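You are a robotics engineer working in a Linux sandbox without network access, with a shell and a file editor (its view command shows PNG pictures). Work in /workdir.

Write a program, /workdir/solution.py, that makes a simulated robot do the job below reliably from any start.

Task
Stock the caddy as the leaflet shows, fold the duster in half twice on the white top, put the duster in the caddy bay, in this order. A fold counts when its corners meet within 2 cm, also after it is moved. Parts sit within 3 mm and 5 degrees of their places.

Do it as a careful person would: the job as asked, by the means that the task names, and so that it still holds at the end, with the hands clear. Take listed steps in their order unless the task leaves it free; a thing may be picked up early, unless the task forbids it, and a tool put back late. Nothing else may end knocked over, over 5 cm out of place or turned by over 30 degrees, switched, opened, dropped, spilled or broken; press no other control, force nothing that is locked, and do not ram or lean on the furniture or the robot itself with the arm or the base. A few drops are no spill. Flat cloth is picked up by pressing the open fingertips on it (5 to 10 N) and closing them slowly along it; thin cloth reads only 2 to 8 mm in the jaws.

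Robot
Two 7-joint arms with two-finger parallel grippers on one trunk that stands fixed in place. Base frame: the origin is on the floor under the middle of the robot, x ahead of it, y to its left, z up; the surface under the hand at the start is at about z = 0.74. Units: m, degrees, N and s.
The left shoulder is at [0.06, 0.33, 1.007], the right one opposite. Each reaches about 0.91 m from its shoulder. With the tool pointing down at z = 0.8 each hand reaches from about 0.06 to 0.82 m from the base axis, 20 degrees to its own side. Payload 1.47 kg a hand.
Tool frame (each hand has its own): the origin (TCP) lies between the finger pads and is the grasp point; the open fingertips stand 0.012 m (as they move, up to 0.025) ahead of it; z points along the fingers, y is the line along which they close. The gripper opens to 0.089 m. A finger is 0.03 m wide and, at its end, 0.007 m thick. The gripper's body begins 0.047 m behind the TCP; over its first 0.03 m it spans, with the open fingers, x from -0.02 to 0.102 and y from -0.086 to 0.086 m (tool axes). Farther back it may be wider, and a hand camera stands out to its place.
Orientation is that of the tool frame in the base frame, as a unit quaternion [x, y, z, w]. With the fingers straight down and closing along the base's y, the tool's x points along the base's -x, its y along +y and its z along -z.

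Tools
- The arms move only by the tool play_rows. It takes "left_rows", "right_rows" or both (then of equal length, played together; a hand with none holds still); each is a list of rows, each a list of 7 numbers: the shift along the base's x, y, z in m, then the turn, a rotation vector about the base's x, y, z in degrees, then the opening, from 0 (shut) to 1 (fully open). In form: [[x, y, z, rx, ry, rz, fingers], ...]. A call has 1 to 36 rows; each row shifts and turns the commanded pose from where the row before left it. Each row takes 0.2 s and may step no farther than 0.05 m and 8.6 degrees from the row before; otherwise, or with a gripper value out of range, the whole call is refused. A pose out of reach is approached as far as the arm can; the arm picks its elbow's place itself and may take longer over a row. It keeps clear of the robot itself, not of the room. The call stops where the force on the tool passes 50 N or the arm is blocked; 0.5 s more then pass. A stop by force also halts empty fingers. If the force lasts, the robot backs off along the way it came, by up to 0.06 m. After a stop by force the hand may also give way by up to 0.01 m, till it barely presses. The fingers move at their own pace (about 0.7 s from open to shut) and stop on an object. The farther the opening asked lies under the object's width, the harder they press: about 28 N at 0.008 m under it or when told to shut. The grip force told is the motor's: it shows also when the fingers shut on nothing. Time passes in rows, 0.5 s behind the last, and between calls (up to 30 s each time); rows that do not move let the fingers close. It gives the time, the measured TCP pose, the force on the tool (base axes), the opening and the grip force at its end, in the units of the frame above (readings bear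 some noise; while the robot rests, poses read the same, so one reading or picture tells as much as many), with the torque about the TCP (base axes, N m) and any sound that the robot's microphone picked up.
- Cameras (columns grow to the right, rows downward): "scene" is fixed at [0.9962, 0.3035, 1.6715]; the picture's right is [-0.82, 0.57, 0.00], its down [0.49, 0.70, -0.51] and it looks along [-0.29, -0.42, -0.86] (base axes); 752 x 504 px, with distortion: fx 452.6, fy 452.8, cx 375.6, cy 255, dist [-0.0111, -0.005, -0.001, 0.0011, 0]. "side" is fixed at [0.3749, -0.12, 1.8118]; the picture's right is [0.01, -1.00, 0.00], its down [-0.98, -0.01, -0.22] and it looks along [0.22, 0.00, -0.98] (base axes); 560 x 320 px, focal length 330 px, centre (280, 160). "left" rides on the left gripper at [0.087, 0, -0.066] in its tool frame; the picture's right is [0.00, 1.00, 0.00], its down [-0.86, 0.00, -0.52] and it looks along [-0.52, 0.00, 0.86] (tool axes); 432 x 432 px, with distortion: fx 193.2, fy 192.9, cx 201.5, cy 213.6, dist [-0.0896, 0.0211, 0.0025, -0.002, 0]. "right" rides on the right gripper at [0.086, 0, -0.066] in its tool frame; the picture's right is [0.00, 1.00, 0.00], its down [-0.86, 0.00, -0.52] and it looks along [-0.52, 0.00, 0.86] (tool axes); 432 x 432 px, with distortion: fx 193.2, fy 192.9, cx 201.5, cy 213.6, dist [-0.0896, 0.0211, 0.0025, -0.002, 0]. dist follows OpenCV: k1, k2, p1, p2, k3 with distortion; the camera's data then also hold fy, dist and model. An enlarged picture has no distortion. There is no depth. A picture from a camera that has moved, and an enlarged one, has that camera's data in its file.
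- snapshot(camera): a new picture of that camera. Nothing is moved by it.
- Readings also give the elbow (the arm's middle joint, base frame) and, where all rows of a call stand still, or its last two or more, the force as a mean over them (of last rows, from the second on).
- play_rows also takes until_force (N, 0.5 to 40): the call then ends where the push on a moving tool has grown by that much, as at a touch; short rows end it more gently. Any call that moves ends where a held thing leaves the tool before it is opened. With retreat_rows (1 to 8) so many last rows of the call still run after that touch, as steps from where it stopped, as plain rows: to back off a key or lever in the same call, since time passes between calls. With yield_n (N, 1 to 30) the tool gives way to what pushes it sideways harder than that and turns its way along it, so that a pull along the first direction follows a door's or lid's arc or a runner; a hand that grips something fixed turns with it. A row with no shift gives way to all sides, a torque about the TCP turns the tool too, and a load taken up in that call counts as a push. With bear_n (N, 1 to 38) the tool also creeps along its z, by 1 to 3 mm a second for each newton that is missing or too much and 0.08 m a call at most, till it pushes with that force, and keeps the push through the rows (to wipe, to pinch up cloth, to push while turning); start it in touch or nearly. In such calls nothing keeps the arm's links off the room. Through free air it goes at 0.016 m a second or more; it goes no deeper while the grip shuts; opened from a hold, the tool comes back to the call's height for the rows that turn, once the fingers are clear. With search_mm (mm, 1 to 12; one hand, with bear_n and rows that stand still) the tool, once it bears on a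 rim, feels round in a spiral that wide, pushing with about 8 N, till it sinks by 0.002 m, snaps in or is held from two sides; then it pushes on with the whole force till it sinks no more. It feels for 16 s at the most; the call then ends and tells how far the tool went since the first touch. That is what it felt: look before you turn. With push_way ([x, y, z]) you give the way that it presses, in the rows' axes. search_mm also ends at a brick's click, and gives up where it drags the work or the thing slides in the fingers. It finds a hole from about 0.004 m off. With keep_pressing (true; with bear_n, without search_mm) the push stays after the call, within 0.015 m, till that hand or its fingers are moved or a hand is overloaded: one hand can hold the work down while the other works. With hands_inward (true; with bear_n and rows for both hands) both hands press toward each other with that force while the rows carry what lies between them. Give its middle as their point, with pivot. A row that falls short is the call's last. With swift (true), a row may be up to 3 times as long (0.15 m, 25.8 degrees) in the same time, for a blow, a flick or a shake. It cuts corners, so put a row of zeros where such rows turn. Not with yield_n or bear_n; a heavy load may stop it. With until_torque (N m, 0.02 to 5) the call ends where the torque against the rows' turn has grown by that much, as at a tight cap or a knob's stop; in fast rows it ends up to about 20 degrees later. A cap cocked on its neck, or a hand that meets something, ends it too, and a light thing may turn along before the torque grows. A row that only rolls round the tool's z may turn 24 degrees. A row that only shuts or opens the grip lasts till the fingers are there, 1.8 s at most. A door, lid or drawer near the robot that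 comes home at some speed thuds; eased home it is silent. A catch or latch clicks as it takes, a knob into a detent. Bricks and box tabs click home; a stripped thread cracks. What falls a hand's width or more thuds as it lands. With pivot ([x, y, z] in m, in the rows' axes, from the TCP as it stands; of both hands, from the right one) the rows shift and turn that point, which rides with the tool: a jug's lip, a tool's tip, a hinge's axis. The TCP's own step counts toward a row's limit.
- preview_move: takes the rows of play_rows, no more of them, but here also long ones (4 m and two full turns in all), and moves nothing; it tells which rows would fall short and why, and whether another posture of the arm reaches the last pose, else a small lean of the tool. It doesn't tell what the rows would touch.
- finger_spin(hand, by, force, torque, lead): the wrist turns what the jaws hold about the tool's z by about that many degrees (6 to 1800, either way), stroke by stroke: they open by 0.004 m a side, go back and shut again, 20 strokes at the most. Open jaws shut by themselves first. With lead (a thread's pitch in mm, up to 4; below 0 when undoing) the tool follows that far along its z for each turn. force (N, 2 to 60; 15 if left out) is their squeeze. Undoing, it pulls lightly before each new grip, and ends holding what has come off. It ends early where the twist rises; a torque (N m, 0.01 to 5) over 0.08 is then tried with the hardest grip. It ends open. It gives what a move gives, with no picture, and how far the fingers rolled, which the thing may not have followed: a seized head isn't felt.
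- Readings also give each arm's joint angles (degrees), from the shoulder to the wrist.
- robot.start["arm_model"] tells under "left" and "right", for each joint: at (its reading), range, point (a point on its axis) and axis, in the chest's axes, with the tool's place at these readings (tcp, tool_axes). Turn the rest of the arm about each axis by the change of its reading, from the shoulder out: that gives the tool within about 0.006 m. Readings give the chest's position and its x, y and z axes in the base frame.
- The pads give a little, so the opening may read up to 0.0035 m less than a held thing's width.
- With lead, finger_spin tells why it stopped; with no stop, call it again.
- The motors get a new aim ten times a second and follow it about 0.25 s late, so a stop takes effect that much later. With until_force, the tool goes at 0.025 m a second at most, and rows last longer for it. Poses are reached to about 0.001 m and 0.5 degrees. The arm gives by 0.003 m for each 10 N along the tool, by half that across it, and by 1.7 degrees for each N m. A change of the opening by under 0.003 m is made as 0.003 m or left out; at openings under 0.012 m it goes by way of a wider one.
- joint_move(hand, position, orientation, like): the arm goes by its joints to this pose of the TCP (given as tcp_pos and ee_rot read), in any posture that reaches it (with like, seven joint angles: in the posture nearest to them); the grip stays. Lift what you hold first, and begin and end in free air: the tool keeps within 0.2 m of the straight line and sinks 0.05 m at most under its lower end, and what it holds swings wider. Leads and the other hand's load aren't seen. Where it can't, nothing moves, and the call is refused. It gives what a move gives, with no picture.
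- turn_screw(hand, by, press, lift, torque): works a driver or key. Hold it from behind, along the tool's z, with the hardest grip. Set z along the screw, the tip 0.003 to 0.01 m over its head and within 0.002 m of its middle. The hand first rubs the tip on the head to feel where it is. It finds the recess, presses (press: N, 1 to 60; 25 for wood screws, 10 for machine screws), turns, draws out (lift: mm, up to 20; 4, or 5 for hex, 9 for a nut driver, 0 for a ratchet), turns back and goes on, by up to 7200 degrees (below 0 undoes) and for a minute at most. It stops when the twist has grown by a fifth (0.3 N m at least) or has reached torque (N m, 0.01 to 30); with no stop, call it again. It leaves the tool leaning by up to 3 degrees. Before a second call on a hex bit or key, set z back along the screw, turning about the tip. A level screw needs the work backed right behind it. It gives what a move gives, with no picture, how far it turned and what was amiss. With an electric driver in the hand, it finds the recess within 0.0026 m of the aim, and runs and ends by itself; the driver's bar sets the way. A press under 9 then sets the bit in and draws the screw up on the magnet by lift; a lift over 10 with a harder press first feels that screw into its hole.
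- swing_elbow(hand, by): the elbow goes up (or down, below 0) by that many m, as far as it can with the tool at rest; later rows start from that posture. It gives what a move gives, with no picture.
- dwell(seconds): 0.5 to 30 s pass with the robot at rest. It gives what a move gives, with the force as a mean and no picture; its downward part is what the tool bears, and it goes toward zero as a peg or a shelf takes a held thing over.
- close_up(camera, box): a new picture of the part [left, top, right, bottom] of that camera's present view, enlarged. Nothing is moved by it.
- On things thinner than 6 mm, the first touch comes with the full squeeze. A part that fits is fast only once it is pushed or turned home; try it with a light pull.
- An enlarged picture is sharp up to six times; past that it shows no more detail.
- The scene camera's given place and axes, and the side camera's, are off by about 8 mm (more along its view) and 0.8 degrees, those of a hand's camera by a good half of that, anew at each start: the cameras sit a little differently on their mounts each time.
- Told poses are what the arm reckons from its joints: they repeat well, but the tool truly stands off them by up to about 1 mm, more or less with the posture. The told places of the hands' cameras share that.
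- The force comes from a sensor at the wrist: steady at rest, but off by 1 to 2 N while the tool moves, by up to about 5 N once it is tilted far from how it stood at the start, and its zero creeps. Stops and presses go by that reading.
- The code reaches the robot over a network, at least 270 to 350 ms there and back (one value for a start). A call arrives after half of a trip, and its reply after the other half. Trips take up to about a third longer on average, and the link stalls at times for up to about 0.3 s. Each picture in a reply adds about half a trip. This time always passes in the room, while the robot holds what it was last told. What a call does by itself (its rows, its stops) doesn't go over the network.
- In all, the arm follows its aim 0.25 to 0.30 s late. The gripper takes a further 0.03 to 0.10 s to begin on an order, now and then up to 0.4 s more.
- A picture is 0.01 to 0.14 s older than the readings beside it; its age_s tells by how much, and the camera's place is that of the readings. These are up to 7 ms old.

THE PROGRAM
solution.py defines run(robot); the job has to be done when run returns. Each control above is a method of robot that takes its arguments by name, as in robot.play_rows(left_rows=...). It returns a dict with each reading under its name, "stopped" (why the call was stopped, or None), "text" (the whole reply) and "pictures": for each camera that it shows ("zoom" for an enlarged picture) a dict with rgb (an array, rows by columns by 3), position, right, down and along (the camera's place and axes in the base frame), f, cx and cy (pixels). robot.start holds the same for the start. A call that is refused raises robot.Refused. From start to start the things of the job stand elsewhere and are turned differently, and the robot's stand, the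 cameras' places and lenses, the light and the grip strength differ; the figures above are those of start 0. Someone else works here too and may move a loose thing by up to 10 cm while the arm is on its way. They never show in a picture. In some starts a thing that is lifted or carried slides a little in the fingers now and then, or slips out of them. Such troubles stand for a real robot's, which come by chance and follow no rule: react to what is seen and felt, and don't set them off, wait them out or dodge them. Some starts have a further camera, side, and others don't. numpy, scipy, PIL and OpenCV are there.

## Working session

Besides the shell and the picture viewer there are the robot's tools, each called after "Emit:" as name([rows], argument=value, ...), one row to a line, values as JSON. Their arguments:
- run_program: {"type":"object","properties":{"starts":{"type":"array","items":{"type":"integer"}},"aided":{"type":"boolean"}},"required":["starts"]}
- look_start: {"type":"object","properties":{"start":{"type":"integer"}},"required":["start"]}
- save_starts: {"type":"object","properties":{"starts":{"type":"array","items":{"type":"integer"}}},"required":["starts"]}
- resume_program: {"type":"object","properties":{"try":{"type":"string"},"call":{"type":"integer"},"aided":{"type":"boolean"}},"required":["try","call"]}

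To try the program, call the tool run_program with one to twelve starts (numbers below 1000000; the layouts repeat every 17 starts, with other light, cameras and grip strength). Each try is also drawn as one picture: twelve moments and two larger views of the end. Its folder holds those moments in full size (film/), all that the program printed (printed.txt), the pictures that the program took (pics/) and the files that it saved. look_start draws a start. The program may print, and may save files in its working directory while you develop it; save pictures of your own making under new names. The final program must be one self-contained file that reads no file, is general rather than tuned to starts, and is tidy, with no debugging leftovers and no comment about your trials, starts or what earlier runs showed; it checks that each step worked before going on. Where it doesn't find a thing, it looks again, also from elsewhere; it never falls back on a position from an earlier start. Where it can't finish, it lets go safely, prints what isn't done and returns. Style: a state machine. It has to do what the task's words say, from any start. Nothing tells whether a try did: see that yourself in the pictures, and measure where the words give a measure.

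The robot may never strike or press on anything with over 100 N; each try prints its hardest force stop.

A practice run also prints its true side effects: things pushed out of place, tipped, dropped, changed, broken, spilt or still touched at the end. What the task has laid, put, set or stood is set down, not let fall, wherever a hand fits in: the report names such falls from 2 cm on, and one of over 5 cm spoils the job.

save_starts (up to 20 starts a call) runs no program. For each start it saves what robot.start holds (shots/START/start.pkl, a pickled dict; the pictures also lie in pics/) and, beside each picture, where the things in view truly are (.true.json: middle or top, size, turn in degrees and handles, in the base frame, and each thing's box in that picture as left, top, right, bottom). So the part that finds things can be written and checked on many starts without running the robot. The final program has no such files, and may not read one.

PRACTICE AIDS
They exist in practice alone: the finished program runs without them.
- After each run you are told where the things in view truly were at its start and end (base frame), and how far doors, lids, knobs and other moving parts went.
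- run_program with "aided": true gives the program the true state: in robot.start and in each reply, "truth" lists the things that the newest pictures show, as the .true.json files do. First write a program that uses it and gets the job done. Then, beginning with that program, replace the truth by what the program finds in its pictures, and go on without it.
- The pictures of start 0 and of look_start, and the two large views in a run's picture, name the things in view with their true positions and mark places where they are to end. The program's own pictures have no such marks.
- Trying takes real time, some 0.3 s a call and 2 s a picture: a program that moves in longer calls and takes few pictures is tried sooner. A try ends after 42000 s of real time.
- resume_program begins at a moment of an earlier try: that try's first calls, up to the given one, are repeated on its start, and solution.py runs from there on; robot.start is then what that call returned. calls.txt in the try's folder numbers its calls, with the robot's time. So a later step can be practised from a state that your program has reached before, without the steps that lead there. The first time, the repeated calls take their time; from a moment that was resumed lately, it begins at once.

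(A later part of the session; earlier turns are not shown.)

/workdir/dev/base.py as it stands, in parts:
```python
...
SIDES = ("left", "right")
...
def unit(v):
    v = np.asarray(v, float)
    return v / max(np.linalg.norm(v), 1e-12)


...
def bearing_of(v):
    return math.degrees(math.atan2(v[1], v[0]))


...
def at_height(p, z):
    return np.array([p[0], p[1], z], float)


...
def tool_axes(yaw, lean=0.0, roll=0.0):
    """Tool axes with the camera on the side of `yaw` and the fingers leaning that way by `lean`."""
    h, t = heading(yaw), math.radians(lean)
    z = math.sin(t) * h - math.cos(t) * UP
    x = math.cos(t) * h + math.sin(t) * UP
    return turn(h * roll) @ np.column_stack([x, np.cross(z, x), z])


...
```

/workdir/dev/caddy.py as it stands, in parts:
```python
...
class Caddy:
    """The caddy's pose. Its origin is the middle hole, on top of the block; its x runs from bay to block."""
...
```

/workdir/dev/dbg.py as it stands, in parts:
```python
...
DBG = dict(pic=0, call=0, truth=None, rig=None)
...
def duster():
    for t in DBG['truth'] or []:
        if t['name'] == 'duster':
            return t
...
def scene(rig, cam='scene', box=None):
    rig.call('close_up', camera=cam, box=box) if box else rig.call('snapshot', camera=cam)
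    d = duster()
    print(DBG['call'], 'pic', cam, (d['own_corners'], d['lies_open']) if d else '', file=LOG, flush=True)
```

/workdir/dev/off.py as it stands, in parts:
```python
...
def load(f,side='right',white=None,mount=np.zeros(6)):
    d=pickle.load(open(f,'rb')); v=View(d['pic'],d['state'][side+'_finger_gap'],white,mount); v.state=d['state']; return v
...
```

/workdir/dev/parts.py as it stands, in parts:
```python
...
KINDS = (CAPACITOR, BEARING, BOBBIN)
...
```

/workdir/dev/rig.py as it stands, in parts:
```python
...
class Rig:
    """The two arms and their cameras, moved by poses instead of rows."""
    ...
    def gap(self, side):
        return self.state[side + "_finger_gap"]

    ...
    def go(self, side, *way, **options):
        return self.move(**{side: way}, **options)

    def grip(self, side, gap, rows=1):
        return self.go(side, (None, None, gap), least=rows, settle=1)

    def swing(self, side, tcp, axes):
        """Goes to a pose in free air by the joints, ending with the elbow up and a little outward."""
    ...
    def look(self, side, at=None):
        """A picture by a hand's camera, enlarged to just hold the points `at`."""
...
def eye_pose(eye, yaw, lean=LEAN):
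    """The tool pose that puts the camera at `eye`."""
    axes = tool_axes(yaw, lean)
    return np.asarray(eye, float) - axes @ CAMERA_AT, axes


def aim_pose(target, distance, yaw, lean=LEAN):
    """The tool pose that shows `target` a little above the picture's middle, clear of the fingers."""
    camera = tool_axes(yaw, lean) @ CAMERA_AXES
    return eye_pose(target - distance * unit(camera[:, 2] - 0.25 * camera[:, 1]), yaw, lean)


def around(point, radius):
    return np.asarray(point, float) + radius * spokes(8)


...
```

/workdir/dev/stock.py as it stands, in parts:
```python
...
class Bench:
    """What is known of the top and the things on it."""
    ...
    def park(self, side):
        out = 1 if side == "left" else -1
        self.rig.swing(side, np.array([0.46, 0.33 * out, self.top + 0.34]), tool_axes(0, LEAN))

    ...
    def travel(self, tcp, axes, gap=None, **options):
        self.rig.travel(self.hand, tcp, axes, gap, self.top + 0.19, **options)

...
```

```bash
cd /workdir/dev; cat caddy.py parts.py; cat show lg mont.py
```

```text
# ---------------------------------------------------------------- the caddy

def robust_fit(misfit, start, scale, prior, spread, tolerance):
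    """Gauss-Newton fit that sets outliers aside and keeps near a prior. Gives the fit and its misfits."""
    x, scale = np.array(start, float), np.array(scale, float)
    for _ in range(5):
        r = misfit(x)
        J = np.column_stack([(misfit(x + d) - r) * 100 for d in np.diag(scale / 100)])
        w = 1 / np.sqrt(1 + (r / tolerance) ** 2) / tolerance
        A = np.vstack([J * w[:, None], np.diag(scale / spread)])
        x = x - scale * np.linalg.lstsq(A, np.concatenate([r * w, (x - prior) / spread]), rcond=None)[0]
    return x, misfit(x)


def solid(middle, top, radius=0.0, half=(0.0, 0.0), yaw=0.0):
    """An upright column on a rounded rectangle, as a row of numbers."""
    return [middle[0], middle[1], top, radius, half[0], half[1], math.radians(yaw)]


def offsets_from(solids, points):
    """For every solid and point, how far the point lies beside it and how far above it."""
    x, y, top, radius, a, b, yaw = np.asarray(solids).T[:, :, None]
    dx, dy = points[:, 0] - x, points[:, 1] - y
    along, across = np.abs(dx * np.cos(yaw) + dy * np.sin(yaw)), np.abs(dy * np.cos(yaw) - dx * np.sin(yaw))
    return np.hypot(np.maximum(along - a, 0), np.maximum(across - b, 0)) - radius, points[:, 2] - top


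def room_among(solids, points):
    """How far the nearest of the points stays from the solids."""
    return np.maximum(*offsets_from(solids, points)).min()


class Caddy:
    """The caddy's pose. Its origin is the middle hole, on top of the block; its x runs from bay to block."""

    BLOCK, WALL, FLOOR = 0.028, 0.036, 0.006
    FRONT, BACK, HALF = 0.0263, -0.319, 0.1247
    BAY_MIDDLE, BAY_HALF = -0.2075, np.array([0.1055, 0.119])
    PITCH, HOLE, PIN_ROW = 0.048, 0.014, -0.058

    def __init__(self, origin, yaw):
        self.origin, self.yaw = np.array(origin, float), yaw

    def world(self, points):
        return np.asarray(points, float) @ turn([0, 0, self.yaw]).T + self.origin

    def local(self, points):
        return (np.asarray(points, float)[..., :2] - self.origin[:2]) @ turn([0, 0, self.yaw])[:2, :2]

    def distance(self, points):
        """Level distance from the caddy's outline, zero within it."""
        q = self.local(points)
        ahead = np.maximum(np.maximum(q[..., 0] - self.FRONT, self.BACK - q[..., 0]), 0)
        return np.hypot(ahead, np.maximum(np.abs(q[..., 1]) - self.HALF, 0))

    def in_bay(self, points, margin=0.0):
        return (np.abs(self.local(points) - [self.BAY_MIDDLE, 0]) < self.BAY_HALF - margin).all(-1)

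    def on_block(self, points, margin=0.0):
        q = self.local(points)
        return ((q[..., 0] < self.FRONT - margin) & (q[..., 0] > self.BAY_MIDDLE + self.BAY_HALF[0] + margin)
                & (np.abs(q[..., 1]) < self.HALF - margin))

    def solids(self):
        """The block, the bay's four walls and the pins."""
        near, far, side = self.BAY_MIDDLE - self.BAY_HALF[0], self.BAY_MIDDLE + self.BAY_HALF[0], self.BAY_HALF[1]
        wall = self.WALL - self.BLOCK
        boxes = [(far, self.FRONT, -self.HALF, self.HALF, 0.0), (self.BACK, near, -self.HALF, self.HALF, wall),
                 (far, far + 0.006, -self.HALF, self.HALF, wall), (self.BACK, far, side, self.HALF, wall),
                 (self.BACK, far, -self.HALF, -side, wall)]
        return [solid(self.world([(a + b) / 2, (c + d) / 2, 0]), self.origin[2] + z, 0.0, ((b - a) / 2, (d - c) / 2), self.yaw)
                for a, b, c, d, z in boxes] + [solid(self.world([self.PIN_ROW, k * self.PITCH, 0]), self.origin[2] + 0.03, 0.005)
                                               for k in range(-2, 3)]

    @classmethod
    def outline(cls):
        """Points and normals of the block's edges: the rims of the holes, then the outer edges."""
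        ring = spokes(32)
        rims = np.concatenate([[0, k * cls.PITCH, 0] + cls.HOLE * ring for k in range(-2, 3)])
        outer = [([cls.FRONT, b, 0], [-1, 0, 0]) for b in np.linspace(-0.115, 0.115, 60)]
        outer += [([a, s * cls.HALF, 0], [0, -s, 0]) for a in np.linspace(-0.085, 0.02, 30) for s in (1, -1)]
        points = np.vstack([rims, [p for p, _ in outer]])
        normals = np.vstack([np.tile(ring, (5, 1)), [n for _, n in outer]])
        return points, normals, np.arange(len(points)) >= len(rims)


def find_caddy(views, top):
    """Matches the caddy's shape to the wood seen on the top, to within about a centimetre."""
    plan = Plan([0.25, -0.9], [1.25, 0.9], 0.004)
    wood, seen = plan.mean(views, top + Caddy.BLOCK, lambda view: np.clip((view.warm - 0.11) / 0.05, -1, 1))
    light, _ = plan.mean(views, top + Caddy.BLOCK, lambda view: view.light)
    dips = np.clip((cv2.medianBlur(cv2.blur(light, (9, 9)), 5) - light) / 0.08, 0, 1) * (seen > 0)
    patch = Plan([-0.24, -0.24], [0.24 + plan.step / 2] * 2, plan.step)
    middle = (Caddy.FRONT + Caddy.BACK) / 2
    best = (-np.inf, None)
    for yaw in range(-180, 180, 3):
        model = Caddy(-middle * heading(yaw), yaw)
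        away, q = model.distance(patch.xy), model.local(patch.xy)
        inside, rim = away == 0, (away > 0.004) & (away < 0.025)
        holes = (np.hypot(q[..., 0], wrap(q[..., 1], Caddy.PITCH)) < Caddy.HOLE) & inside
        shape = (0.5 * inside / inside.sum() - 0.5 * rim / rim.sum()).astype(np.float32)
        score = cv2.filter2D(wood, -1, shape, borderType=cv2.BORDER_CONSTANT)
        score += 0.25 * cv2.filter2D(dips, -1, (holes / holes.sum()).astype(np.float32))
        cell = np.unravel_index(score.argmax(), score.shape)
        if score[cell] > best[0]:
            best = (score[cell], Caddy(at_height(plan.place(cell), top + Caddy.BLOCK) + model.origin, yaw))
    return best[1] if best[0] > 0.6 else None


def fit_caddy(views, caddy, mount, calibrate=False, filled=(), reaches=(0.01, 0.005, 0.0025, 0.0015)):
    """Fits the block's edges in the views; with `calibrate` also its height and the camera's mount.

    Gives the caddy, the mount and the share of the visible edge points that fit."""
    points, normals, outer = Caddy.outline()
    wanted = outer | ~np.isin(np.round(points[:, 1] / Caddy.PITCH), filled)
    points, normals, outer = points[wanted], normals[wanted], outer[wanted]
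    x = np.r_[caddy.origin, caddy.yaw, mount]
    free = np.arange(10) if calibrate else np.array([0, 1, 3])
    prior = np.r_[x[:4], np.zeros(6)][free]
    scale = np.array([0.001] * 3 + [0.3] + [0.001] * 3 + [0.3] * 3)[free]
    spread = np.array([0.05, 0.05, 0.005, 10, 0.001, 0.001, 0.002, 0.1, 0.1, 0.1])[free]

    def placed(x):
        return Caddy(x[:3], x[3]).world(points), normals @ turn([0, 0, x[3]]).T

    def misfit(part):
        y = x.copy()
        y[free] = part
        P, N = placed(y)
        out = []
        for view, (ok, rays) in zip(views, found):
            view.remount(y[4:])
            out.append(((view.on_level(rays, y[2]) - P[ok]) * N[ok]).sum(1))
        return np.concatenate(out)

    for reach in reaches:
        P, N = placed(x)
        found, visible = [], 0
        for view in views:
            view.remount(x[4:])
            width = max(0.0006, reach / 8)
            offset, rise = np.where(outer, view.edges(view.warm, P, N, reach, width),
                                    view.edges(view.light, P, N, reach, width))
            usable = view.clear(P) & (~outer | (((view.centre - P) * N).sum(1) > 0))
            ok = usable & (rise > np.where(outer, 0.04, 0.02))
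            visible += usable.sum()
            found.append((ok, view.own_rays(view.project(P + N * offset[:, None]))[ok]))
        if sum(ok.sum() for ok, _ in found) < 30:
            return caddy, mount, 0.0
        x[free], rest = robust_fit(misfit, x[free], scale, prior, spread, reach / 5)
    return Caddy(x[:3], x[3]), x[4:], (np.abs(rest) < (0.001 if calibrate else 0.0006)).sum() / visible


# ---------------------------------------------------------------- the loose parts

Kind = collections.namedtuple("Kind", "name radius height grip_depth pin seats")
CAPACITOR = Kind("capacitor", 0.0133, 0.052, 0.021, -0.022, (2, 1, 0, -1, -2))
BEARING = Kind("bearing", 0.016, 0.010, 0.009, 0.018, (2, 1, 0))
BOBBIN = Kind("bobbin", 0.0153, 0.026, 0.022, 0.030, (-1, -2))
KINDS = (CAPACITOR, BEARING, BOBBIN)
SEAL = (0.0090, 0.0133)


class Part:
    """A round part, known by the middle of its lower end and by its axis."""

    def __init__(self, kind, foot, axis=UP, score=1.0):
        self.kind, self.foot, self.axis, self.score = kind, np.asarray(foot, float), np.asarray(axis, float), score
        self.middle = self.foot + self.axis * kind.height / 2
        self.lying = abs(self.axis[2]) < 0.5
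        self.level = self.foot[2] - kind.radius * self.lying

    def moved(self, shift, twist):
        return Part(self.kind, shift + twist @ self.foot, twist @ self.axis, self.score)

    def reversed(self):
        return Part(self.kind, 2 * self.middle - self.foot, -self.axis, self.score)

    def hull(self, margin=0.0):
        across = unit(np.cross(self.axis, UP if self.lying else heading(0)))
        ring = spokes(16)[:, :2] @ [across, np.cross(self.axis, across)] * (self.kind.radius + margin)
        return np.vstack([self.middle + ring + s * (self.kind.height / 2 + margin) * self.axis for s in (1, -1)])

    def solid(self):
        if self.lying:
            return solid(self.middle, self.middle[2] + self.kind.radius, 0.0, (self.kind.height / 2, self.kind.radius),
                         bearing_of(self.axis))
        return solid(self.foot, self.foot[2] + self.kind.height, self.kind.radius)


def rims_of(kind, view, foot, axis=UP, count=48):
    """Points and normals of the edges by which a part is known, and the image that rises along the normals."""
    ring = spokes(count) @ turn(np.degrees(np.cross(UP, axis))).T
    top = foot + kind.height * axis
    if kind is BEARING:
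        return np.vstack([top + SEAL[1] * ring, top + SEAL[0] * ring]), np.vstack([ring, -ring]), view.light
    facing = ring @ (view.centre - foot) > kind.radius
    points = np.where(facing[:, None], foot, top) + kind.radius * ring
    if kind is BOBBIN:
        return points, -ring, view.red
    return points, ring, view.light


def part_scores(kind, view, plan, foot_z):
    """For every cell of the plan, how much of the rim of a part standing there shows as an edge."""
    image = view.red if kind is BOBBIN else np.log(view.light)
    full = 0.08 if kind is BOBBIN else 0.2
    levels = []
    for z in (foot_z, foot_z + kind.height):
        flat = view.sample(image, plan.at(z))
        levels.append((flat, view.clear(plan.at(z)[::3, ::3], 0.004).repeat(3, 0).repeat(3, 1)[:len(flat), :flat.shape[1]]))

    def shifted(array, offset):
        move = np.float32([[1, 0, offset[1] / plan.step], [0, 1, offset[0] / plan.step]])
        return cv2.warpAffine(array.astype(np.float32), move, plan.shape[::-1], flags=cv2.INTER_LINEAR | cv2.WARP_INVERSE_MAP)

    def rise(level, way, outer, inner):
        flat, clear = levels[level]
        return np.clip((shifted(flat, way * outer) - shifted(flat, way * inner)) / full, -1, 1), shifted(clear, way * outer)

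    total, seen = np.zeros((2,) + plan.shape, np.float32)
    ring = spokes(16)[:, :2]
    for way in ring:
        if kind is BEARING:
            (a, ok), (b, _) = rise(1, way, 0.0146, 0.0111), rise(1, way, 0.0075, 0.0111)
            value = (a + b) / 2
        else:
            facing = (view.centre[:2] - plan.xy) @ way > kind.radius
            radii = (kind.radius + 0.002, kind.radius - 0.002)[::-1 if kind is BOBBIN else 1]
            value, ok = np.where(facing, rise(0, way, *radii), rise(1, way, *radii))
        total += value * ok / len(ring)
        seen += ok / len(ring)
    flat = levels[1][0] if kind is BOBBIN else view.sample(view.warm, plan.at(foot_z + kind.height))
    tint = cv2.blur(flat, (int(0.018 / plan.step),) * 2)
    total *= (tint > 0.17) if kind is BOBBIN else (np.abs(tint) < 0.12)
    return total, seen


def find_parts(views, low, high, foot_z, allowed, step=0.0015):
    """The parts that stand upright on a level, best first."""
    plan = Plan(low, high, step)
    found = []
    for kind in KINDS:
        total, seen = np.sum([part_scores(kind, view, plan, foot_z) for view in views], axis=0)
        score = total / np.maximum(seen, 0.9) * allowed(plan.xy)
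        peaks = (score > 0.55) & (score == ndimage.maximum_filter(score, 9))
        found += [Part(kind, at_height(plan.place(cell), foot_z), UP, score[tuple(cell)]) for cell in np.argwhere(peaks)]
    return apart(found)


def apart(parts, rank=lambda part: part.score):
    """Of the finds that overlap, the best."""
    kept = []
    for part in sorted(parts, key=rank, reverse=True):
        if all(np.linalg.norm((part.middle - other.middle)[:2]) > 0.024 for other in kept):
            kept.append(part)
    return kept


def find_lying(views, low, high, level, allowed, step=0.002, turns=10):
    """The parts that have fallen over on a level. Which end is the upper one is left open."""
    plan, found = Plan(low, high, step), []
    cells = math.ceil(0.036 / step)
    patch = np.stack(np.mgrid[-cells:cells + 1, -cells:cells + 1], -1) * step
    for kind in (CAPACITOR, BOBBIN):
        z, half = level + kind.radius, kind.height / 2
        image, seen = plan.mean(views, z, lambda view: view.red / 0.1 if kind is BOBBIN else -np.log(view.light) / 0.25)
        image = image[tuple(ndimage.distance_transform_edt(seen == 0, return_distances=False, return_indices=True))]
        tint = cv2.blur(plan.mean(views, z, lambda view: view.red if kind is BOBBIN else view.warm)[0], (int(0.016 / step),) * 2)
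        yaws, scores = range(-90, 90, turns), []
        for yaw in yaws:
            along, across = np.moveaxis(patch @ turn([0, 0, yaw])[:2, :2], -1, 0)
            waist = np.maximum(0.004 - np.abs(along), 0) * (kind is BOBBIN)
            sides = [(s * along - half, np.abs(across) < kind.radius - 0.002) for s in (1, -1)]
            sides += [(s * across + waist - kind.radius, np.abs(along - a * half) < half / 3)
                      for s in (1, -1) for a in (-0.6, 0.0, 0.6)]
            total = 0.0
            for (out, span), share in zip(sides, [0.2] * 2 + [0.1] * 6):
                inner, outer = (span * np.maximum(1 - np.abs(out + s * 1.5 * step) / (1.5 * step), 0) for s in (1, -1))
                edge = (inner / inner.sum() - outer / outer.sum()).astype(np.float32)
                total = total + share * np.tanh(cv2.filter2D(image, -1, edge))
            scores.append(total)
        score = np.max(scores, axis=0) * allowed(plan.xy) * (seen > 0) * (tint > 0.2 if kind is BOBBIN else np.abs(tint) < 0.08)
        for cell in map(tuple, np.argwhere((score > 0.55) & (score == ndimage.maximum_filter(score, 9)))):
            axis = heading(yaws[np.argmax([s[cell] for s in scores])])
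            found.append(Part(kind, at_height(plan.place(cell), z) - axis * half, axis, score[cell]))
    return apart(found)


def fit_lying(part, view):
    """Fits a lying part's outline. Gives the part, scored by the share of its visible edge points that fit."""
    kind = part.kind
    image = -view.red if kind is BOBBIN else view.light
    spans = np.linspace(0.5, 0.9, 6) if kind is BOBBIN else np.linspace(0.1, 0.9, 6)
    for reach in (0.005, 0.0025, 0.0012):
        sight = view.centre - part.middle
        across = unit(np.cross(part.axis, sight))
        facing = np.cross(across, part.axis)
        edge = [(part.middle + a * t * kind.height / 2 * part.axis + s * kind.radius * across, s * across)
                for t in spans for a in (1, -1) for s in (1, -1)]
        for s, angle in itertools.product((1, -1), np.radians(np.linspace(-55, 55, 12))):
            rim = (kind.radius - 0.0007) * (math.cos(angle) * facing + math.sin(angle) * across)
            edge.append((part.middle + s * kind.height / 2 * part.axis + rim * np.sign(kind.height / 2 - s * sight @ part.axis),
                         s * part.axis))
        P, N = np.moveaxis(np.array(edge), 1, 0)
        offset, rise = view.edges(image, P, N, reach, max(0.0004, reach / 5))
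        ok = rise > 0.015
        if ok.sum() < 12:
            return Part(kind, part.foot, part.axis, 0.0)
        effect = np.column_stack([N[:, :2], np.cross(P - part.middle, N)[:, 2]])[ok]
        x, rest = robust_fit(lambda x: effect @ x - offset[ok], np.zeros(3), [0.001, 0.001, 0.02], np.zeros(3),
                             np.array([0.02, 0.02, 1.0]), reach / 5)
        twist = turn([0, 0, math.degrees(x[2])])
        part = part.moved(part.middle + [x[0], x[1], 0] - twist @ part.middle, twist)
    return Part(kind, part.foot, part.axis, (np.abs(rest) < 0.0006).sum() / max(view.clear(P + N * 0.001).sum(), 24))


def verified(part, view):
    """A rough find fitted to a close view and scored by how well it fits."""
    if not part.lying:
        foot, _, share = fit_part(part.kind, view, part.foot)
        return Part(part.kind, foot, UP, share)
    axes = [turn([0, 0, yaw]) @ part.axis for yaw in ((0, 90) if part.kind is BOBBIN else (0,))]
    return max((fit_lying(Part(part.kind, part.middle - axis * part.kind.height / 2, axis), view) for axis in axes),
               key=lambda p: p.score)


def label_lean(part, view):
    """The area of a lying capacitor's print toward its `axis` end, less that toward its foot, in square mm."""
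    along, angles = np.linspace(-0.013, 0.013, 79), np.radians(np.arange(-150, 151, 1.5))
    normals = np.outer(np.cos(angles), UP) + np.outer(np.sin(angles), np.cross(part.axis, UP))
    points = part.middle + part.kind.radius * normals[:, None] + along[:, None] * part.axis
    facing = normals @ unit(view.centre - part.middle) > 0.3
    light, warm = view.sample(view.light, points), view.sample(view.warm, points)
    ground = np.percentile(light, 30, axis=1)[:, None]
    ink = (light > 1.4 * ground) & (warm > 0.05) & (ground < 0.4) & view.clear(points) & facing[:, None]
    return (ink * np.sign(along)).sum() * 0.116


def fit_part(kind, view, foot, hinge=None, reaches=(0.004, 0.002, 0.001)):
    """Fits a part's edges. One that is held, across `hinge`, may also have sunk or tipped in the fingers.

    Gives its foot, its axis and the share of the visible edge points that fit."""
    held = hinge is not None
    x = np.r_[foot, 0.0]
    prior = x.copy()
    spread = np.array([0.02, 0.02, 0.002 if held else 1e-6, 2.0 if held else 1e-4])

    def axis_of(x):
        return turn(hinge * x[3]) @ UP if held else UP

    def misfit(y):
        moved = (P[ok] - x[:3]) @ (turn(hinge * (y[3] - x[3])).T if held else np.eye(3)) + y[:3]
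        depth = ((moved - view.centre) @ axis_of(y)) / (rays @ axis_of(y))
        return ((view.centre + rays * depth[:, None] - moved) * N[ok]).sum(1)

    for reach in reaches:
        P, N, image = rims_of(kind, view, x[:3], axis_of(x))
        offset, rise = view.edges(image, P, N, reach, max(0.0004, reach / 5))
        ok = rise > 0.015
        if ok.sum() < 12:
            return foot, UP, 0.0
        rays = view.own_rays(view.project(P + N * offset[:, None]))[ok] @ view.axes.T
        x, rest = robust_fit(misfit, x, [0.001, 0.001, 0.001, 1.0], prior, spread, reach / 5)
    return x[:3], axis_of(x), (np.abs(rest) < 0.0005).sum() / max(view.clear(P + N * 0.001).sum(), 24)


def find_front(views, top):
    """The top's near edge: its x straight ahead of the robot, and its slope along y."""
    plan = Plan([0.2, -0.5], [0.8, 0.5], 0.002)
    white, seen = plan.mean(views, top, lambda view: np.clip(view.light, 0, 0.8) * (np.abs(view.warm) < 0.08))
    rise = np.zeros_like(white)
    rise[2:-2] = (white[4:] - white[:-4]) * (seen[4:] > 0) * (seen[:-4] > 0)
    x, y = np.moveaxis(plan.xy, -1, 0)
    lines = [(plan.read(rise, np.stack([x + slope * y, y], -1)).sum(1), slope) for slope in np.linspace(-0.3, 0.3, 61)]
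    strength, slope = max(lines, key=lambda line: line[0].max())
    return x[strength.argmax(), 0], slope
#!/usr/bin/env python3
import sys,glob
sys.path.insert(0,'/workdir/dev')
from mont import mont
# show cols height run:n,n,a-b ...
fs=[];names=[]
for a in sys.argv[3:]:
    run,ns=a.split(':'); d=glob.glob(f'/workdir/runs/{run}')+glob.glob(f'/workdir/runs/{run}*'); d=d[0]
    for n in ns.split(','):
        for k in (range(int(n.split('-')[0]),int(n.split('-')[1])+1) if '-' in n else [int(n)]):
            for f in glob.glob(f'{d}/c/{k:03d}.png')[:1]: fs.append(f); names.append(f"{run.split('start')[-1]}:{k}")
mont(fs,int(sys.argv[1]),int(sys.argv[2]),names=names)
#!/bin/bash
# lg run-prefix pattern
for d in /workdir/runs/$1*; do echo "== $(basename $d)"; grep -E "$2" $d/log.txt | sed -E 's/  # //; s/ +/ /g; s/(\.[0-9]{3})[0-9]+/\1/g' | cut -c1-${3:-200}; done
import sys,cv2,numpy as np
def mont(ims,cols,h=None,out='/workdir/v/a.png',names=None):
    ims=[cv2.imread(i) if isinstance(i,str) else i for i in ims]
    h=h or max(i.shape[0] for i in ims)
    ims=[cv2.resize(i,(round(i.shape[1]*h/i.shape[0]),h),interpolation=cv2.INTER_AREA if i.shape[0]>h else cv2.INTER_CUBIC) for i in ims]
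    if names:
        for i,n in zip(ims,names): cv2.putText(i,str(n),(4,16),0,0.55,(255,255,0),2)
    rows=[np.hstack(ims[k:k+cols]) for k in range(0,len(ims),cols)]
    w=max(r.shape[1] for r in rows)
    cv2.imwrite(out,np.vstack([np.pad(r,((0,0),(0,w-r.shape[1]),(0,0))) for r in rows]))
if __name__=='__main__':
    d=sys.argv[1]; cols=int(sys.argv[2]); h=int(sys.argv[3])
    import glob,os
    fs=[f for n in sys.argv[4:] for f in sorted(glob.glob(f'{d}/{n}.png'))]
    mont(fs,cols,h,names=[os.path.basename(f)[:-4] for f in fs])
```

View /workdir/start0/pics/000_scene.png

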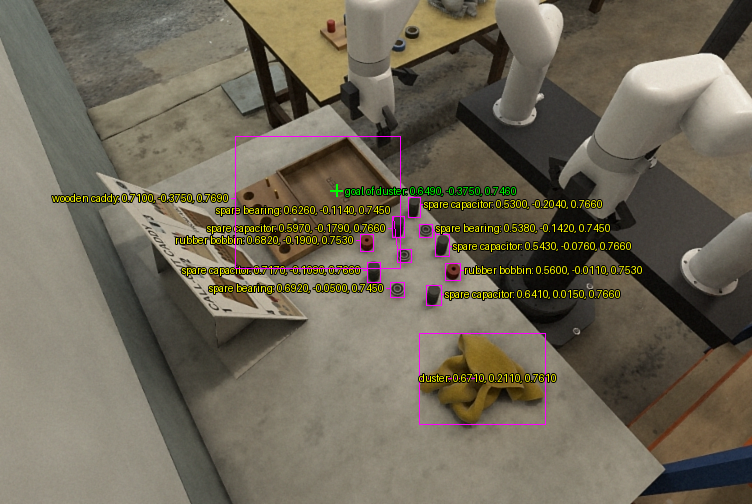

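```bash
cd /workdir/dev; tail -5 ../runs/011_start3/log.txt | cut -c1-250; ls ../runs/011_start3 ../runs/011_start3/c | head -30; python3 - <<'E'
import json,glob
for s in (0,3):
    d=json.load(open(glob.glob(f'/workdir/shots/{s}/pics/*scene*.true.json')[0]))
    for t in (d if isinstance(d,list) else d.get('things',d)):
        if 'duster' in str(t)[:60]: print(t)
E
./lg 011 "TROUBLE|calibrated|right " 220; grep -n -i "text\|duster" ../runs/011_start3/printed.txt | head
```

```text
  # check bearing 0 [-0.0362 -0.1447  0.    ] 1.0
  # check capacitor 0 [-0.0841  1.0337 22.    ] 0.8125
  # check bobbin -1 [-0.1515  0.947   0.    ] 0.8958
187 play_ t346.1/336 |r[ 0.7756 -0.4232  0.8801] F[0.  0.3 0.8] g88.9/0 J[-32, 41, 29, 91, -28, 25, 9]  
188 joint t348.8/338 |r[ 0.4603 -0.3306  1.0802] F[0.  0.4 0.8] g88.9/0 J[6, -38, -5, 143, -6, 45, 5]  
../runs/011_start3:
c
calls.txt
film
film.png
log.txt
pics
printed.txt
solution.py

../runs/011_start3/c:
003.pkl
003.png
006.pkl
006.png
008.pkl
008.png
010.pkl
010.png
012.pkl
012.png
014.pkl
014.png
016.pkl
016.png
018.pkl
018.png
020.pkl
020.png
022.pkl
{'name': 'duster', 'centre': [0.671, 0.211, 0.761], 'corners': [[0.737, 0.276, 0.759], [0.588, 0.315, 0.744], [0.641, 0.116, 0.747], [0.786, 0.159, 0.742]], 'top_z': 0.803, 'own_corners': [[0.72, 0.25, 0.741], [0.786, 0.159, 0.742], [0.646, 0.246, 0.792], [0.588, 0.315, 0.744]], 'lies_open': 0.22, 'box': [419, 333, 545, 424]}
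{'name': 'duster', 'centre': [0.671, 0.211, 0.761], 'corners': [[0.737, 0.276, 0.759], [0.588, 0.315, 0.744], [0.641, 0.116, 0.747], [0.786, 0.159, 0.742]], 'top_z': 0.803, 'own_corners': [[0.72, 0.25, 0.741], [0.786, 0.159, 0.742], [0.646, 0.246, 0.792], [0.588, 0.315, 0.744]], 'lies_open': 0.22, 'box': [266, 128, 367, 186]}
== 011_start0
6 pic right 
8 pic right 
10 pic right 
12 pic right 
14 pic right 
16 pic right 
18 pic right 
calibrated [ 0.856 -0.373 0.768 ] 0.409 [-0.003 -0.005 -0.010 -0.247 -0.032 0.203] 0.986
20 pic right 
22 pic right 
24 pic right 
26 pic right 
29 pic right 
33 pic right 
34 pic right 
42 pic right 
43 pic right 
49 pic right 
52 pic right 
56 pic right 
57 pic right 
65 pic right 
66 pic right 
72 pic right 
75 pic right 
79 pic right 
80 pic right 
86 pic right 
89 pic right 
93 pic right 
94 pic right 
103 pic right 
108 pic right 
112 pic right 
113 pic right 
121 pic right 
122 pic right 
132 pic right 
135 pic right 
139 pic right 
140 pic right 
148 pic right 
149 pic right 
155 pic right 
158 pic right 
TROUBLE a part was no longer where it had been seen
161 pic right 
163 pic right 
165 pic right 
167 pic right 
170 pic right 
174 pic right 
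175 pic right 
183 pic right 
186 pic right 
190 pic right 
191 pic right 
198 pic right 
201 pic right 
205 pic right 
206 pic right 
214 pic right 
215 pic right 
224 pic right 
227 pic right 
231 pic right 
232 pic right 
240 pic right 
241 pic right 
249 pic right 
251 pic right 
== 011_start3
6 pic right 
8 pic right 
10 pic right 
12 pic right 
14 pic right 
16 pic right 
18 pic right 
calibrated [ 0.857 -0.375 0.768 ] -0.232 [ 0.006 -0.005 -0.000 -0.194 -0.652 0.452] 0.977
20 pic right 
22 pic right 
24 pic right 
26 pic right 
29 pic right 
33 pic right 
34 pic right 
40 pic right 
43 pic right 
47 pic right 
48 pic right 
54 pic right 
57 pic right 
61 pic right 
62 pic right 
68 pic right 
71 pic right 
75 pic right 
76 pic right 
82 pic right 
85 pic right 
89 pic right 
90 pic right 
98 pic right 
99 pic right 
105 pic right 
108 pic right 
113 pic right 
114 pic right 
120 pic right 
123 pic right 
127 pic right 
128 pic right 
136 pic right 
139 pic right 
143 pic right 
144 pic right 
152 pic right 
155 pic right 
159 pic right 
160 pic right 
170 pic right 
173 pic right 
177 pic right 
178 pic right 
184 pic right 
186 pic right 
== 011_start6
6 pic right 
8 pic right 
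10 pic right 
12 pic right 
14 pic right 
16 pic right 
18 pic right 
calibrated [ 0.856 -0.374 0.767] 0.412 [-0.002 0.003 0.001 0.385 0.221 0.117] 0.985
20 pic right 
22 pic right 
24 pic right 
26 pic right 
29 pic right 
33 pic right 
34 pic right 
40 pic right 
43 pic right 
47 pic right 
48 pic right 
57 pic right 
62 pic right 
66 pic right 
67 pic right 
76 pic right 
81 pic right 
85 pic right 
86 pic right 
92 pic right 
95 pic right 
99 pic right 
100 pic right 
106 pic right 
109 pic right 
113 pic right 
114 pic right 
120 pic right 
123 pic right 
127 pic right 
128 pic right 
134 pic right 
137 pic right 
141 pic right 
142 pic right 
148 pic right 
151 pic right 
155 pic right 
156 pic right 
163 pic right 
166 pic right 
170 pic right 
171 pic right 
179 pic right 
180 pic right 
186 pic right 
188 pic right 
== 011_start8
6 pic right 
8 pic right 
10 pic right 
12 pic right 
14 pic right 
16 pic right 
18 pic right 
calibrated [ 0.856 -0.374 0.767] -0.017 [ 0.002 -0.002 -0.004 -0.306 0.036 -0.064] 0.983
20 pic right 
22 pic right 
24 pic right 
26 pic right 
29 pic right 
33 pic right 
34 pic right 
40 pic right 
43 pic right 
47 pic right 
48 pic right 
56 pic right 
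57 pic right 
65 pic right 
68 pic right 
72 pic right 
73 pic right 
79 pic right 
82 pic right 
86 pic right 
87 pic right 
93 pic right 
96 pic right 
100 pic right 
101 pic right 
110 pic right 
113 pic right 
117 pic right 
118 pic right 
125 pic right 
128 pic right 
133 pic right 
134 pic right 
140 pic right 
142 pic right 
144 pic right 
146 pic right 
148 pic right 
150 pic right 
152 pic right 
154 pic right 
156 pic right 
159 pic right 
162 play_ t320.5/322 |r[ 0.728 -0.130 0.803] F[1.2 0.5 0.1] g21.2/0 J[-142, -44, 158, 98, 34, 13, -15] ['stopped in row 7 (right hand): the held thing left the tool; the commanded pose is now the measured one']
TROUBLE something slipped out of the fingers
166 pic right 
168 pic right 
170 pic right 
172 pic right 
175 pic right 
179 pic right 
180 pic right 
186 pic right 
189 pic right 
TROUBLE the fingers did not close on the part
195 pic right 
197 pic right 
199 pic right 
201 pic right 
204 pic right 
208 pic right 
209 pic right 
215 pic right 
218 pic right 
222 pic right 
223 pic right 
230 pic right 
232 pic right 
```

```bash
cd /workdir/dev; cat > res.py <<'E'

def resumed(robot, start=3):
    class R: pass
    R.start = pickle.load(open(f'/workdir/shots/{start}/start.pkl', 'rb'))
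    rig = Rig(R); rig.robot = robot; rig.state.update(robot.start)
    for s in SIDES: rig.asked[s] = rig.gap(s) if rig.gap(s) > 0.015 else 0.0
    b = Bench(rig)
    d = glob.glob(f'/workdir/runs/011_start{start}')[0]
    m = pickle.load(open(sorted(glob.glob(d + '/c/m*.pkl'))[-1], 'rb'))
    rig.mount['right'], rig.white['right'] = m['mount'], m['white']
    b.caddy = Caddy([0.857, -0.375, 0.768], 0.0); b.front = (0.5, 0.0)
    b.seated = {(k, i) for k in KINDS for i in k.seats}
    DBG['cloth'] = True; DBG['truth'] = robot.start.get('truth'); DBG['call'] = DBG.get('first', 188)
    return rig, b
import glob
def own():
    return np.array(duster()['own_corners'])
E
cat > x1.py <<'E'
def pinch(rig, side, xy, yaw, lean=0, gap=0.05, top=0.74):
    ax = tool_axes(yaw, lean)
    rig.travel(side, at_height(xy, top + 0.10), ax, gap, 0.93)
    rig.go(side, (at_height(xy, top + 0.045),))
    rig.go(side, (at_height(xy, top + 0.005),), until_force=4)
    rig.go(side, (None, None, 0.0), least=8, bear_n=6)
def run(robot):
    rig, b = resumed(robot)
    rig.go('left', eye_pose([0.67, 0.21, 1.0], 0)); rig.look('left'); rig.look('left', around([0.67, 0.21, 0.76], 0.13))
    c = own()[3]
    pinch(rig, 'left', c[:2] + 0.025 * unit([0.8, -0.6]), -37 + 0)
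    scene(rig)
    rig.go('left', ([0.62, 0.25, 0.95],), speed=0.15); scene(rig)
    rig.go('left', ([0.60, 0.15, 1.28], tool_axes(-37, 30)), speed=0.15); scene(rig)
    rig.go('right', ([0.5, -0.25, 1.0], tool_axes(70, 90))); rig.look('right')
    rig.go('right', ([0.5, -0.25, 1.0], tool_axes(70, 120))); rig.look('right')
    scene(rig, 'side')
E
./mk base.py cam.py caddy.py parts.py rig.py stock.py dbg.py res.py x1.py
```

```text
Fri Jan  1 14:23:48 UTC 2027
```

Emit:
resume_program(try="011_start3", call=188, aided=true)

```text
start 3: the program ran to its end; ended at 376 s after 17 calls; force stops 0; side effects: duster is still touched; picture: runs/012_start3/film.png
truly, at the start (base frame, m): spare capacitor middle [0.548, -0.193, 0.766], turned -87.0 degrees; spare capacitor middle [0.653, -0.166, 0.766], turned -114.0 degrees; spare capacitor middle [0.678, 0.064, 0.766], turned -128.0 degrees; spare capacitor middle [0.766, -0.102, 0.766], turned -54.0 degrees; spare capacitor middle [0.764, -0.191, 0.766], turned -120.0 degrees; spare bearing middle [0.706, -0.071, 0.745], turned -85.0 degrees; spare bearing middle [0.596, -0.124, 0.745], turned -72.0 degrees; spare bearing middle [0.54, -0.128, 0.745], turned -92.0 degrees; rubber bobbin middle [0.624, -0.019, 0.753], turned -110.0 degrees; rubber bobbin middle [0.822, -0.156, 0.753], turned -71.0 degrees; duster middle [0.671, 0.211, 0.761], its own corners [[0.72, 0.25, 0.741], [0.786, 0.159, 0.742], [0.646, 0.246, 0.792], [0.588, 0.315, 0.744]], 22% lying open; white top top [0.845, -0.065, 0.74], turned -90.0 degrees; caddy bay top [0.649, -0.375, 0.746], turned -90.0 degrees
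truly, at the end (base frame, m): spare capacitor middle [0.857, -0.423, 0.772], turned -93.0 degrees; spare capacitor middle [0.858, -0.471, 0.772], turned -119.0 degrees; spare capacitor middle [0.857, -0.374, 0.772], turned -147.0 degrees; spare capacitor middle [0.857, -0.327, 0.772], turned -63.0 degrees; spare capacitor middle [0.857, -0.279, 0.772], turned -127.0 degrees; spare bearing middle [0.799, -0.326, 0.773], turned -98.0 degrees; spare bearing middle [0.799, -0.279, 0.773], turned -82.0 degrees; spare bearing middle [0.799, -0.375, 0.773], turned -105.0 degrees; rubber bobbin middle [0.798, -0.422, 0.781], turned -126.0 degrees; rubber bobbin middle [0.799, -0.471, 0.781], turned -78.0 degrees; duster middle [0.625, 0.138, 1.062], its own corners [[0.69, 0.175, 0.98], [0.615, 0.072, 0.857], [0.611, 0.18, 1.099], [0.595, 0.162, 1.262]], 12% lying open; white top top [0.845, -0.065, 0.74], turned -90.0 degrees; caddy bay top [0.65, -0.375, 0.746], turned -90.0 degrees; wooden caddy middle [0.711, -0.375, 0.769], turned -90.0 degrees
```

```bash
cd /workdir/dev; cut -c1-260 ../runs/012_start3/log.txt; ls ../runs/012_start3/c; ./show 3 500 012:189-206
```

```text
189 play_ t351.1/240 |l[0.6284 0.2089 0.8987] F[ 1.2 -0.4 -0.3] g88.9/0 J[-5, 12, 16, 125, -34, 16, 41]  
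190 pic left ([[0.72, 0.25, 0.741], [0.786, 0.159, 0.742], [0.646, 0.246, 0.792], [0.588, 0.315, 0.744]], 0.22)
191 pic left ([[0.72, 0.25, 0.741], [0.786, 0.159, 0.742], [0.646, 0.246, 0.792], [0.588, 0.315, 0.744]], 0.22)
192 play_ t354.4/242 |l[0.6073 0.3004 0.8412] F[-0.5 -0.6  0.6] g49.5/0 J[-23, 26, 29, 107, -16, 50, -23]  
193 play_ t355.7/243 |l[0.6087 0.3003 0.7842] F[-0.1 -0.4  0.7] g49.5/0 J[-21, 32, 26, 108, -19, 44, -21]  
194 play_ t357.8/246 |l[0.6088 0.2996 0.7661] F[-0.9  0.   1.6] g49.5/0 J[-21, 35, 26, 108, -22, 42, -19] TOUCH 
195 play_ t361.3/256 |l[0.6084 0.2983 0.768 ] F[-2.  -1.2  6. ] g12.3/26 J[-21, 34, 26, 109, -21, 41, -19]  
196 pic scene ([[0.72, 0.25, 0.741], [0.786, 0.159, 0.741], [0.648, 0.249, 0.789], [0.594, 0.315, 0.755]], 0.22)
197 play_ t364.3/265 |l[0.6201 0.2513 0.9468] F[-0.7 -0.1 -0.2] g12.1/25 J[-19, 22, 32, 95, -12, 67, -20]  
198 pic scene ([[0.72, 0.25, 0.741], [0.786, 0.159, 0.741], [0.692, 0.212, 0.817], [0.607, 0.268, 0.934]], 0.19)
199 play_ t368.2/276 |l[0.5996 0.1498 1.2797] F[ 0.3  0.4 -2. ] g11.7/25 J[-18, 6, 36, 70, 7, 77, -20]  
200 pic scene ([[0.69, 0.176, 0.98], [0.606, 0.072, 0.858], [0.612, 0.182, 1.099], [0.595, 0.162, 1.262]], 0.13)
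201 play_ t372.1/284 |r[ 0.4998 -0.249   0.9995] F[-2.9 -3.4  3.3] g88.9/0 J[76, -91, -91, 147, -1, 28, -90]  
202 pic right ([[0.69, 0.174, 0.98], [0.613, 0.072, 0.857], [0.611, 0.181, 1.099], [0.595, 0.162, 1.262]], 0.12)
203 play_ t375.2/291 |r[ 0.5007 -0.2515  1.0001] F[-4.  -4.9  3.3] g88.9/0 J[75, -114, -104, 141, 12, 36, -116]  
204 pic right ([[0.69, 0.175, 0.98], [0.615, 0.072, 0.857], [0.611, 0.18, 1.099], [0.595, 0.162, 1.262]], 0.12)
205 pic side ([[0.69, 0.174, 0.98], [0.615, 0.072, 0.857], [0.611, 0.181, 1.099], [0.595, 0.162, 1.262]], 0.12)
190.pkl
190.png
191.pkl
191.png
196.pkl
196.png
198.pkl
198.png
200.pkl
200.png
202.pkl
202.png
204.pkl
204.png
205.pkl
205.png
m190.pkl
m191.pkl
m202.pkl
m204.pkl
```

View /workdir/v/a.png

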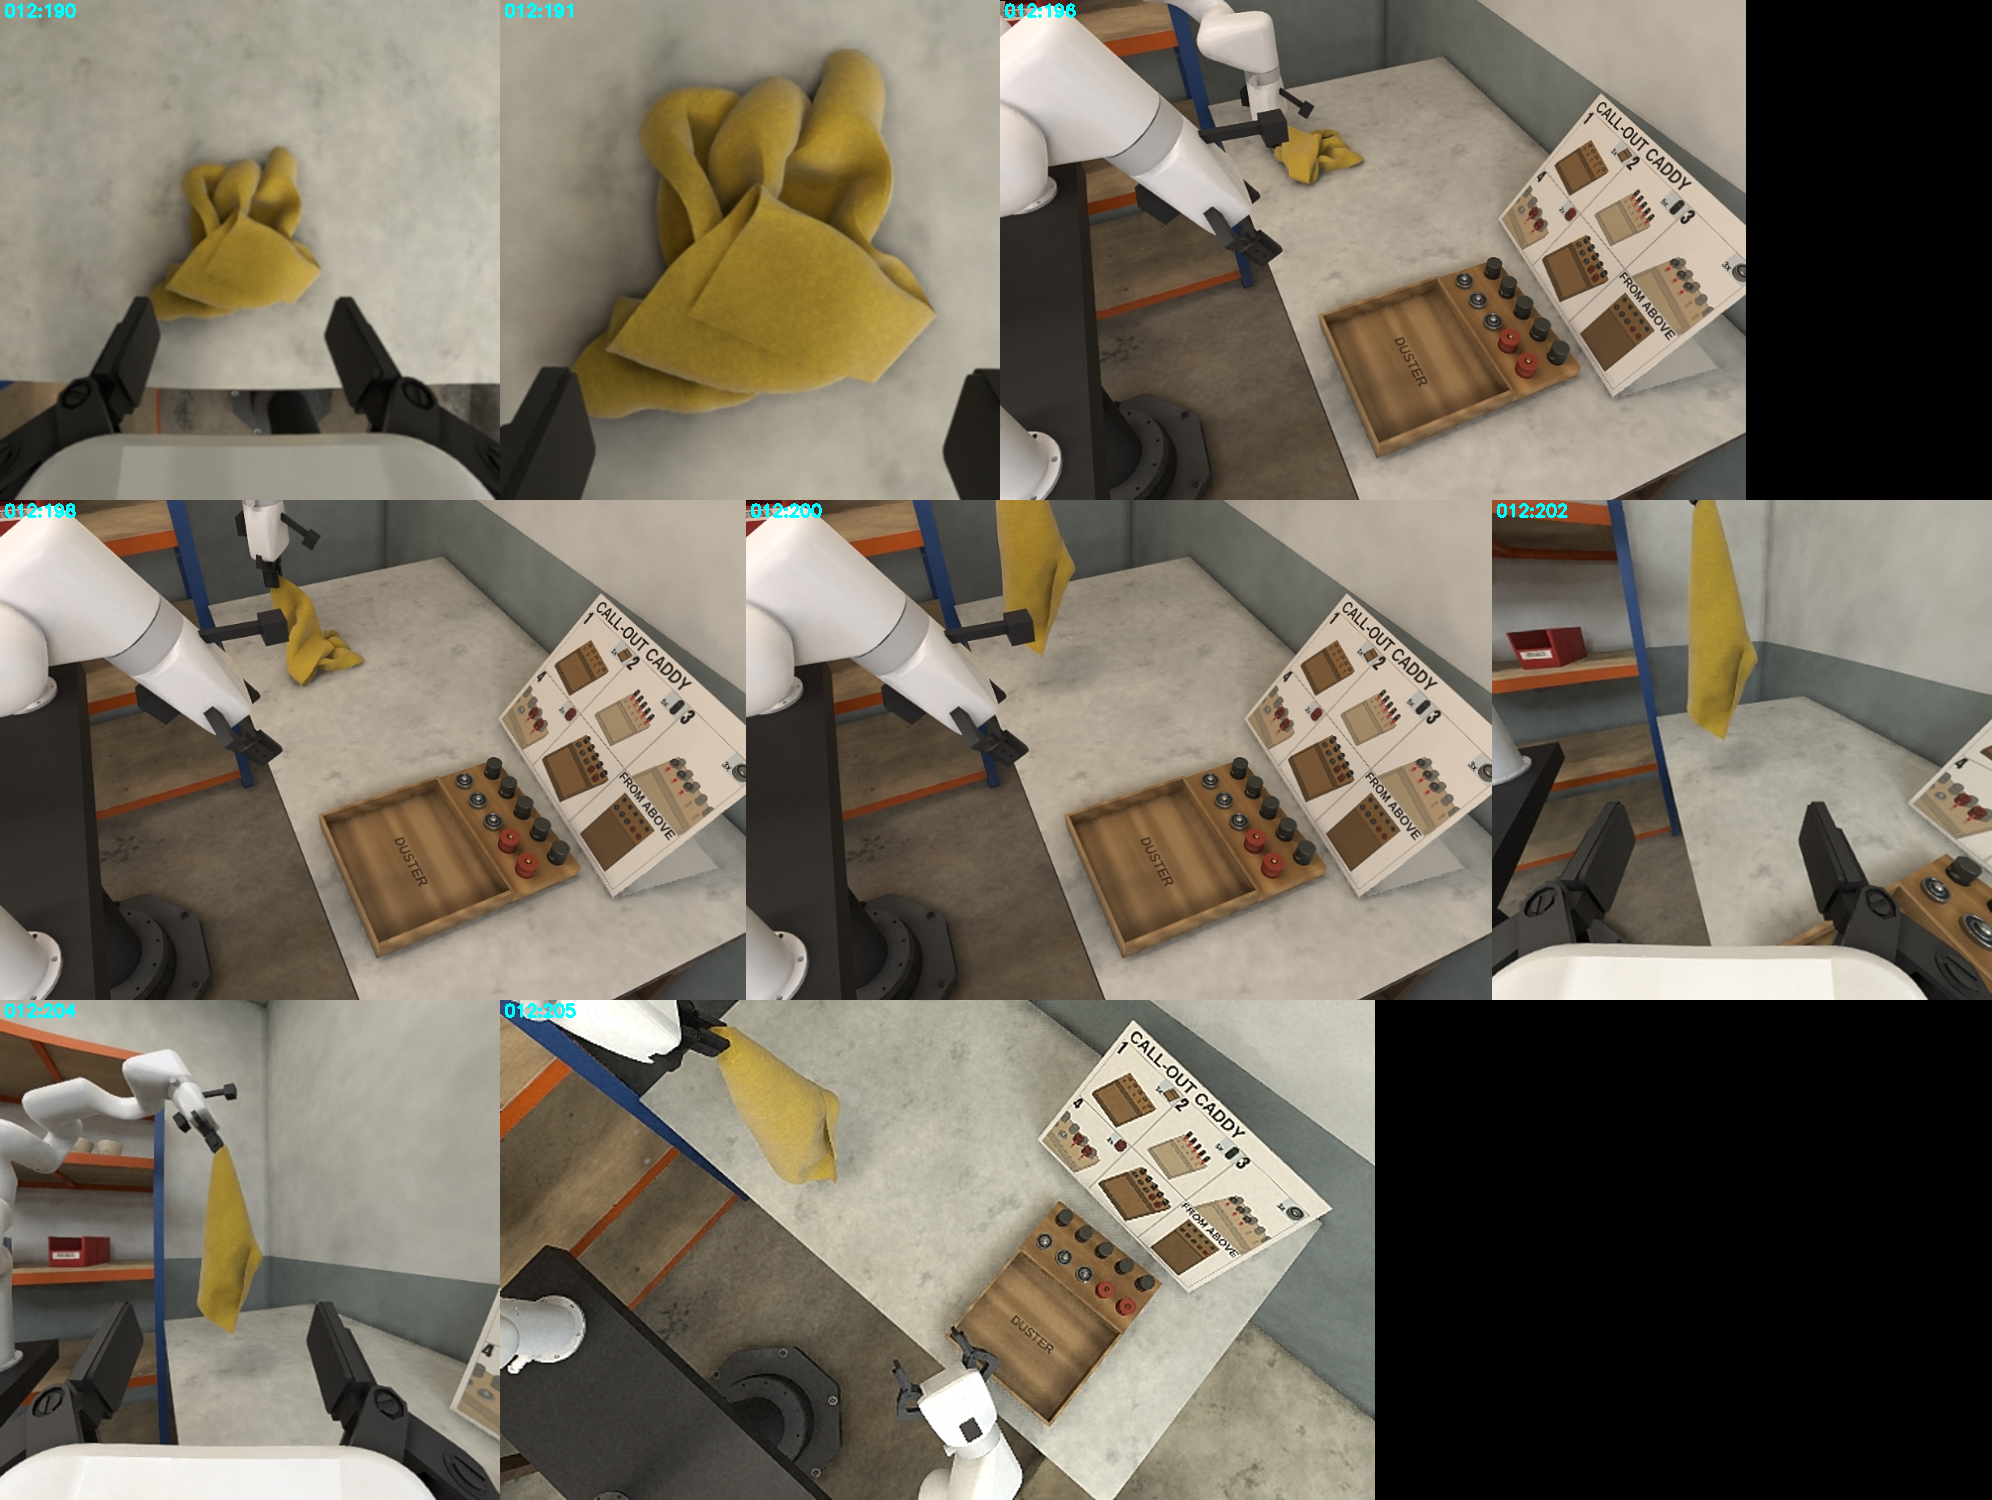

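```bash
cd /workdir/dev; cat >> res.py <<'E'
def pinch(rig, side, xy, yaw, lean=0, gap=0.05, top=0.74):
    ax = tool_axes(yaw, lean)
    rig.travel(side, at_height(xy, top + 0.10), ax, gap, 0.93)
    rig.go(side, (at_height(xy, top + 0.04),))
    rig.go(side, (at_height(xy, top + 0.005),), until_force=4)
    rig.go(side, (None, None, 0.0), least=8, bear_n=6)
def side_look(rig, side, target, yaw, dist=0.4, lean=110):
    rig.travel(side, *aim_pose(np.array(target), dist, yaw, lean), None, 0.95)
    return rig.look(side)
E
cat > x2.py <<'E'
def run(robot):
    DBG['first'] = 205
    rig, b = resumed(robot)
    b.park('right')
    rig.go('left', ([0.64, 0.0, 1.20], tool_axes(-37, 20)), speed=0.15)
    rig.go('left', ([0.64, 0.06, 1.12],), ([0.64, 0.36, 0.82], tool_axes(-37, 0)), speed=0.12)
    rig.travel('right', *eye_pose([0.66, 0.05, 1.08], 30), None, 0.95); rig.look('right')
    c = own()[1]; way = unit(at_height(np.array(duster()['centre']) - c, 0))
    pinch(rig, 'right', c + 0.028 * way, bearing_of(way))
    rig.look('right')
    rig.go('left', ([0.64, 0.36, 0.78],)); rig.grip('left', 0.06); rig.go('left', ([0.62, 0.38, 0.92],)); b.park('left')
    rig.go('right', ([0.62, 0.0, 1.27], tool_axes(45, 0)), speed=0.15)
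    rig.swing('left', np.array([0.45, 0.33, 1.0]), tool_axes(-60, 90))
    for yaw in (45, 105, -15, -75):
        rig.go('right', ([0.62, 0.0, 1.27], tool_axes(yaw, 0)), settle=5); rig.look('left')
    b.park('left')
    rig.go('right', ([0.64, 0.15, 1.20], tool_axes(60, 30)), speed=0.15)
    rig.go('right', ([0.64, 0.10, 1.10],), ([0.64, -0.20, 0.80], tool_axes(90, 30)), speed=0.12)
    rig.travel('left', *eye_pose([0.66, 0.1, 1.08], -30), None, 0.95); rig.look('left'); scene(rig)
E
./mk base.py cam.py caddy.py parts.py rig.py stock.py dbg.py res.py x2.py
```

```text
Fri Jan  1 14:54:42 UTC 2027
```

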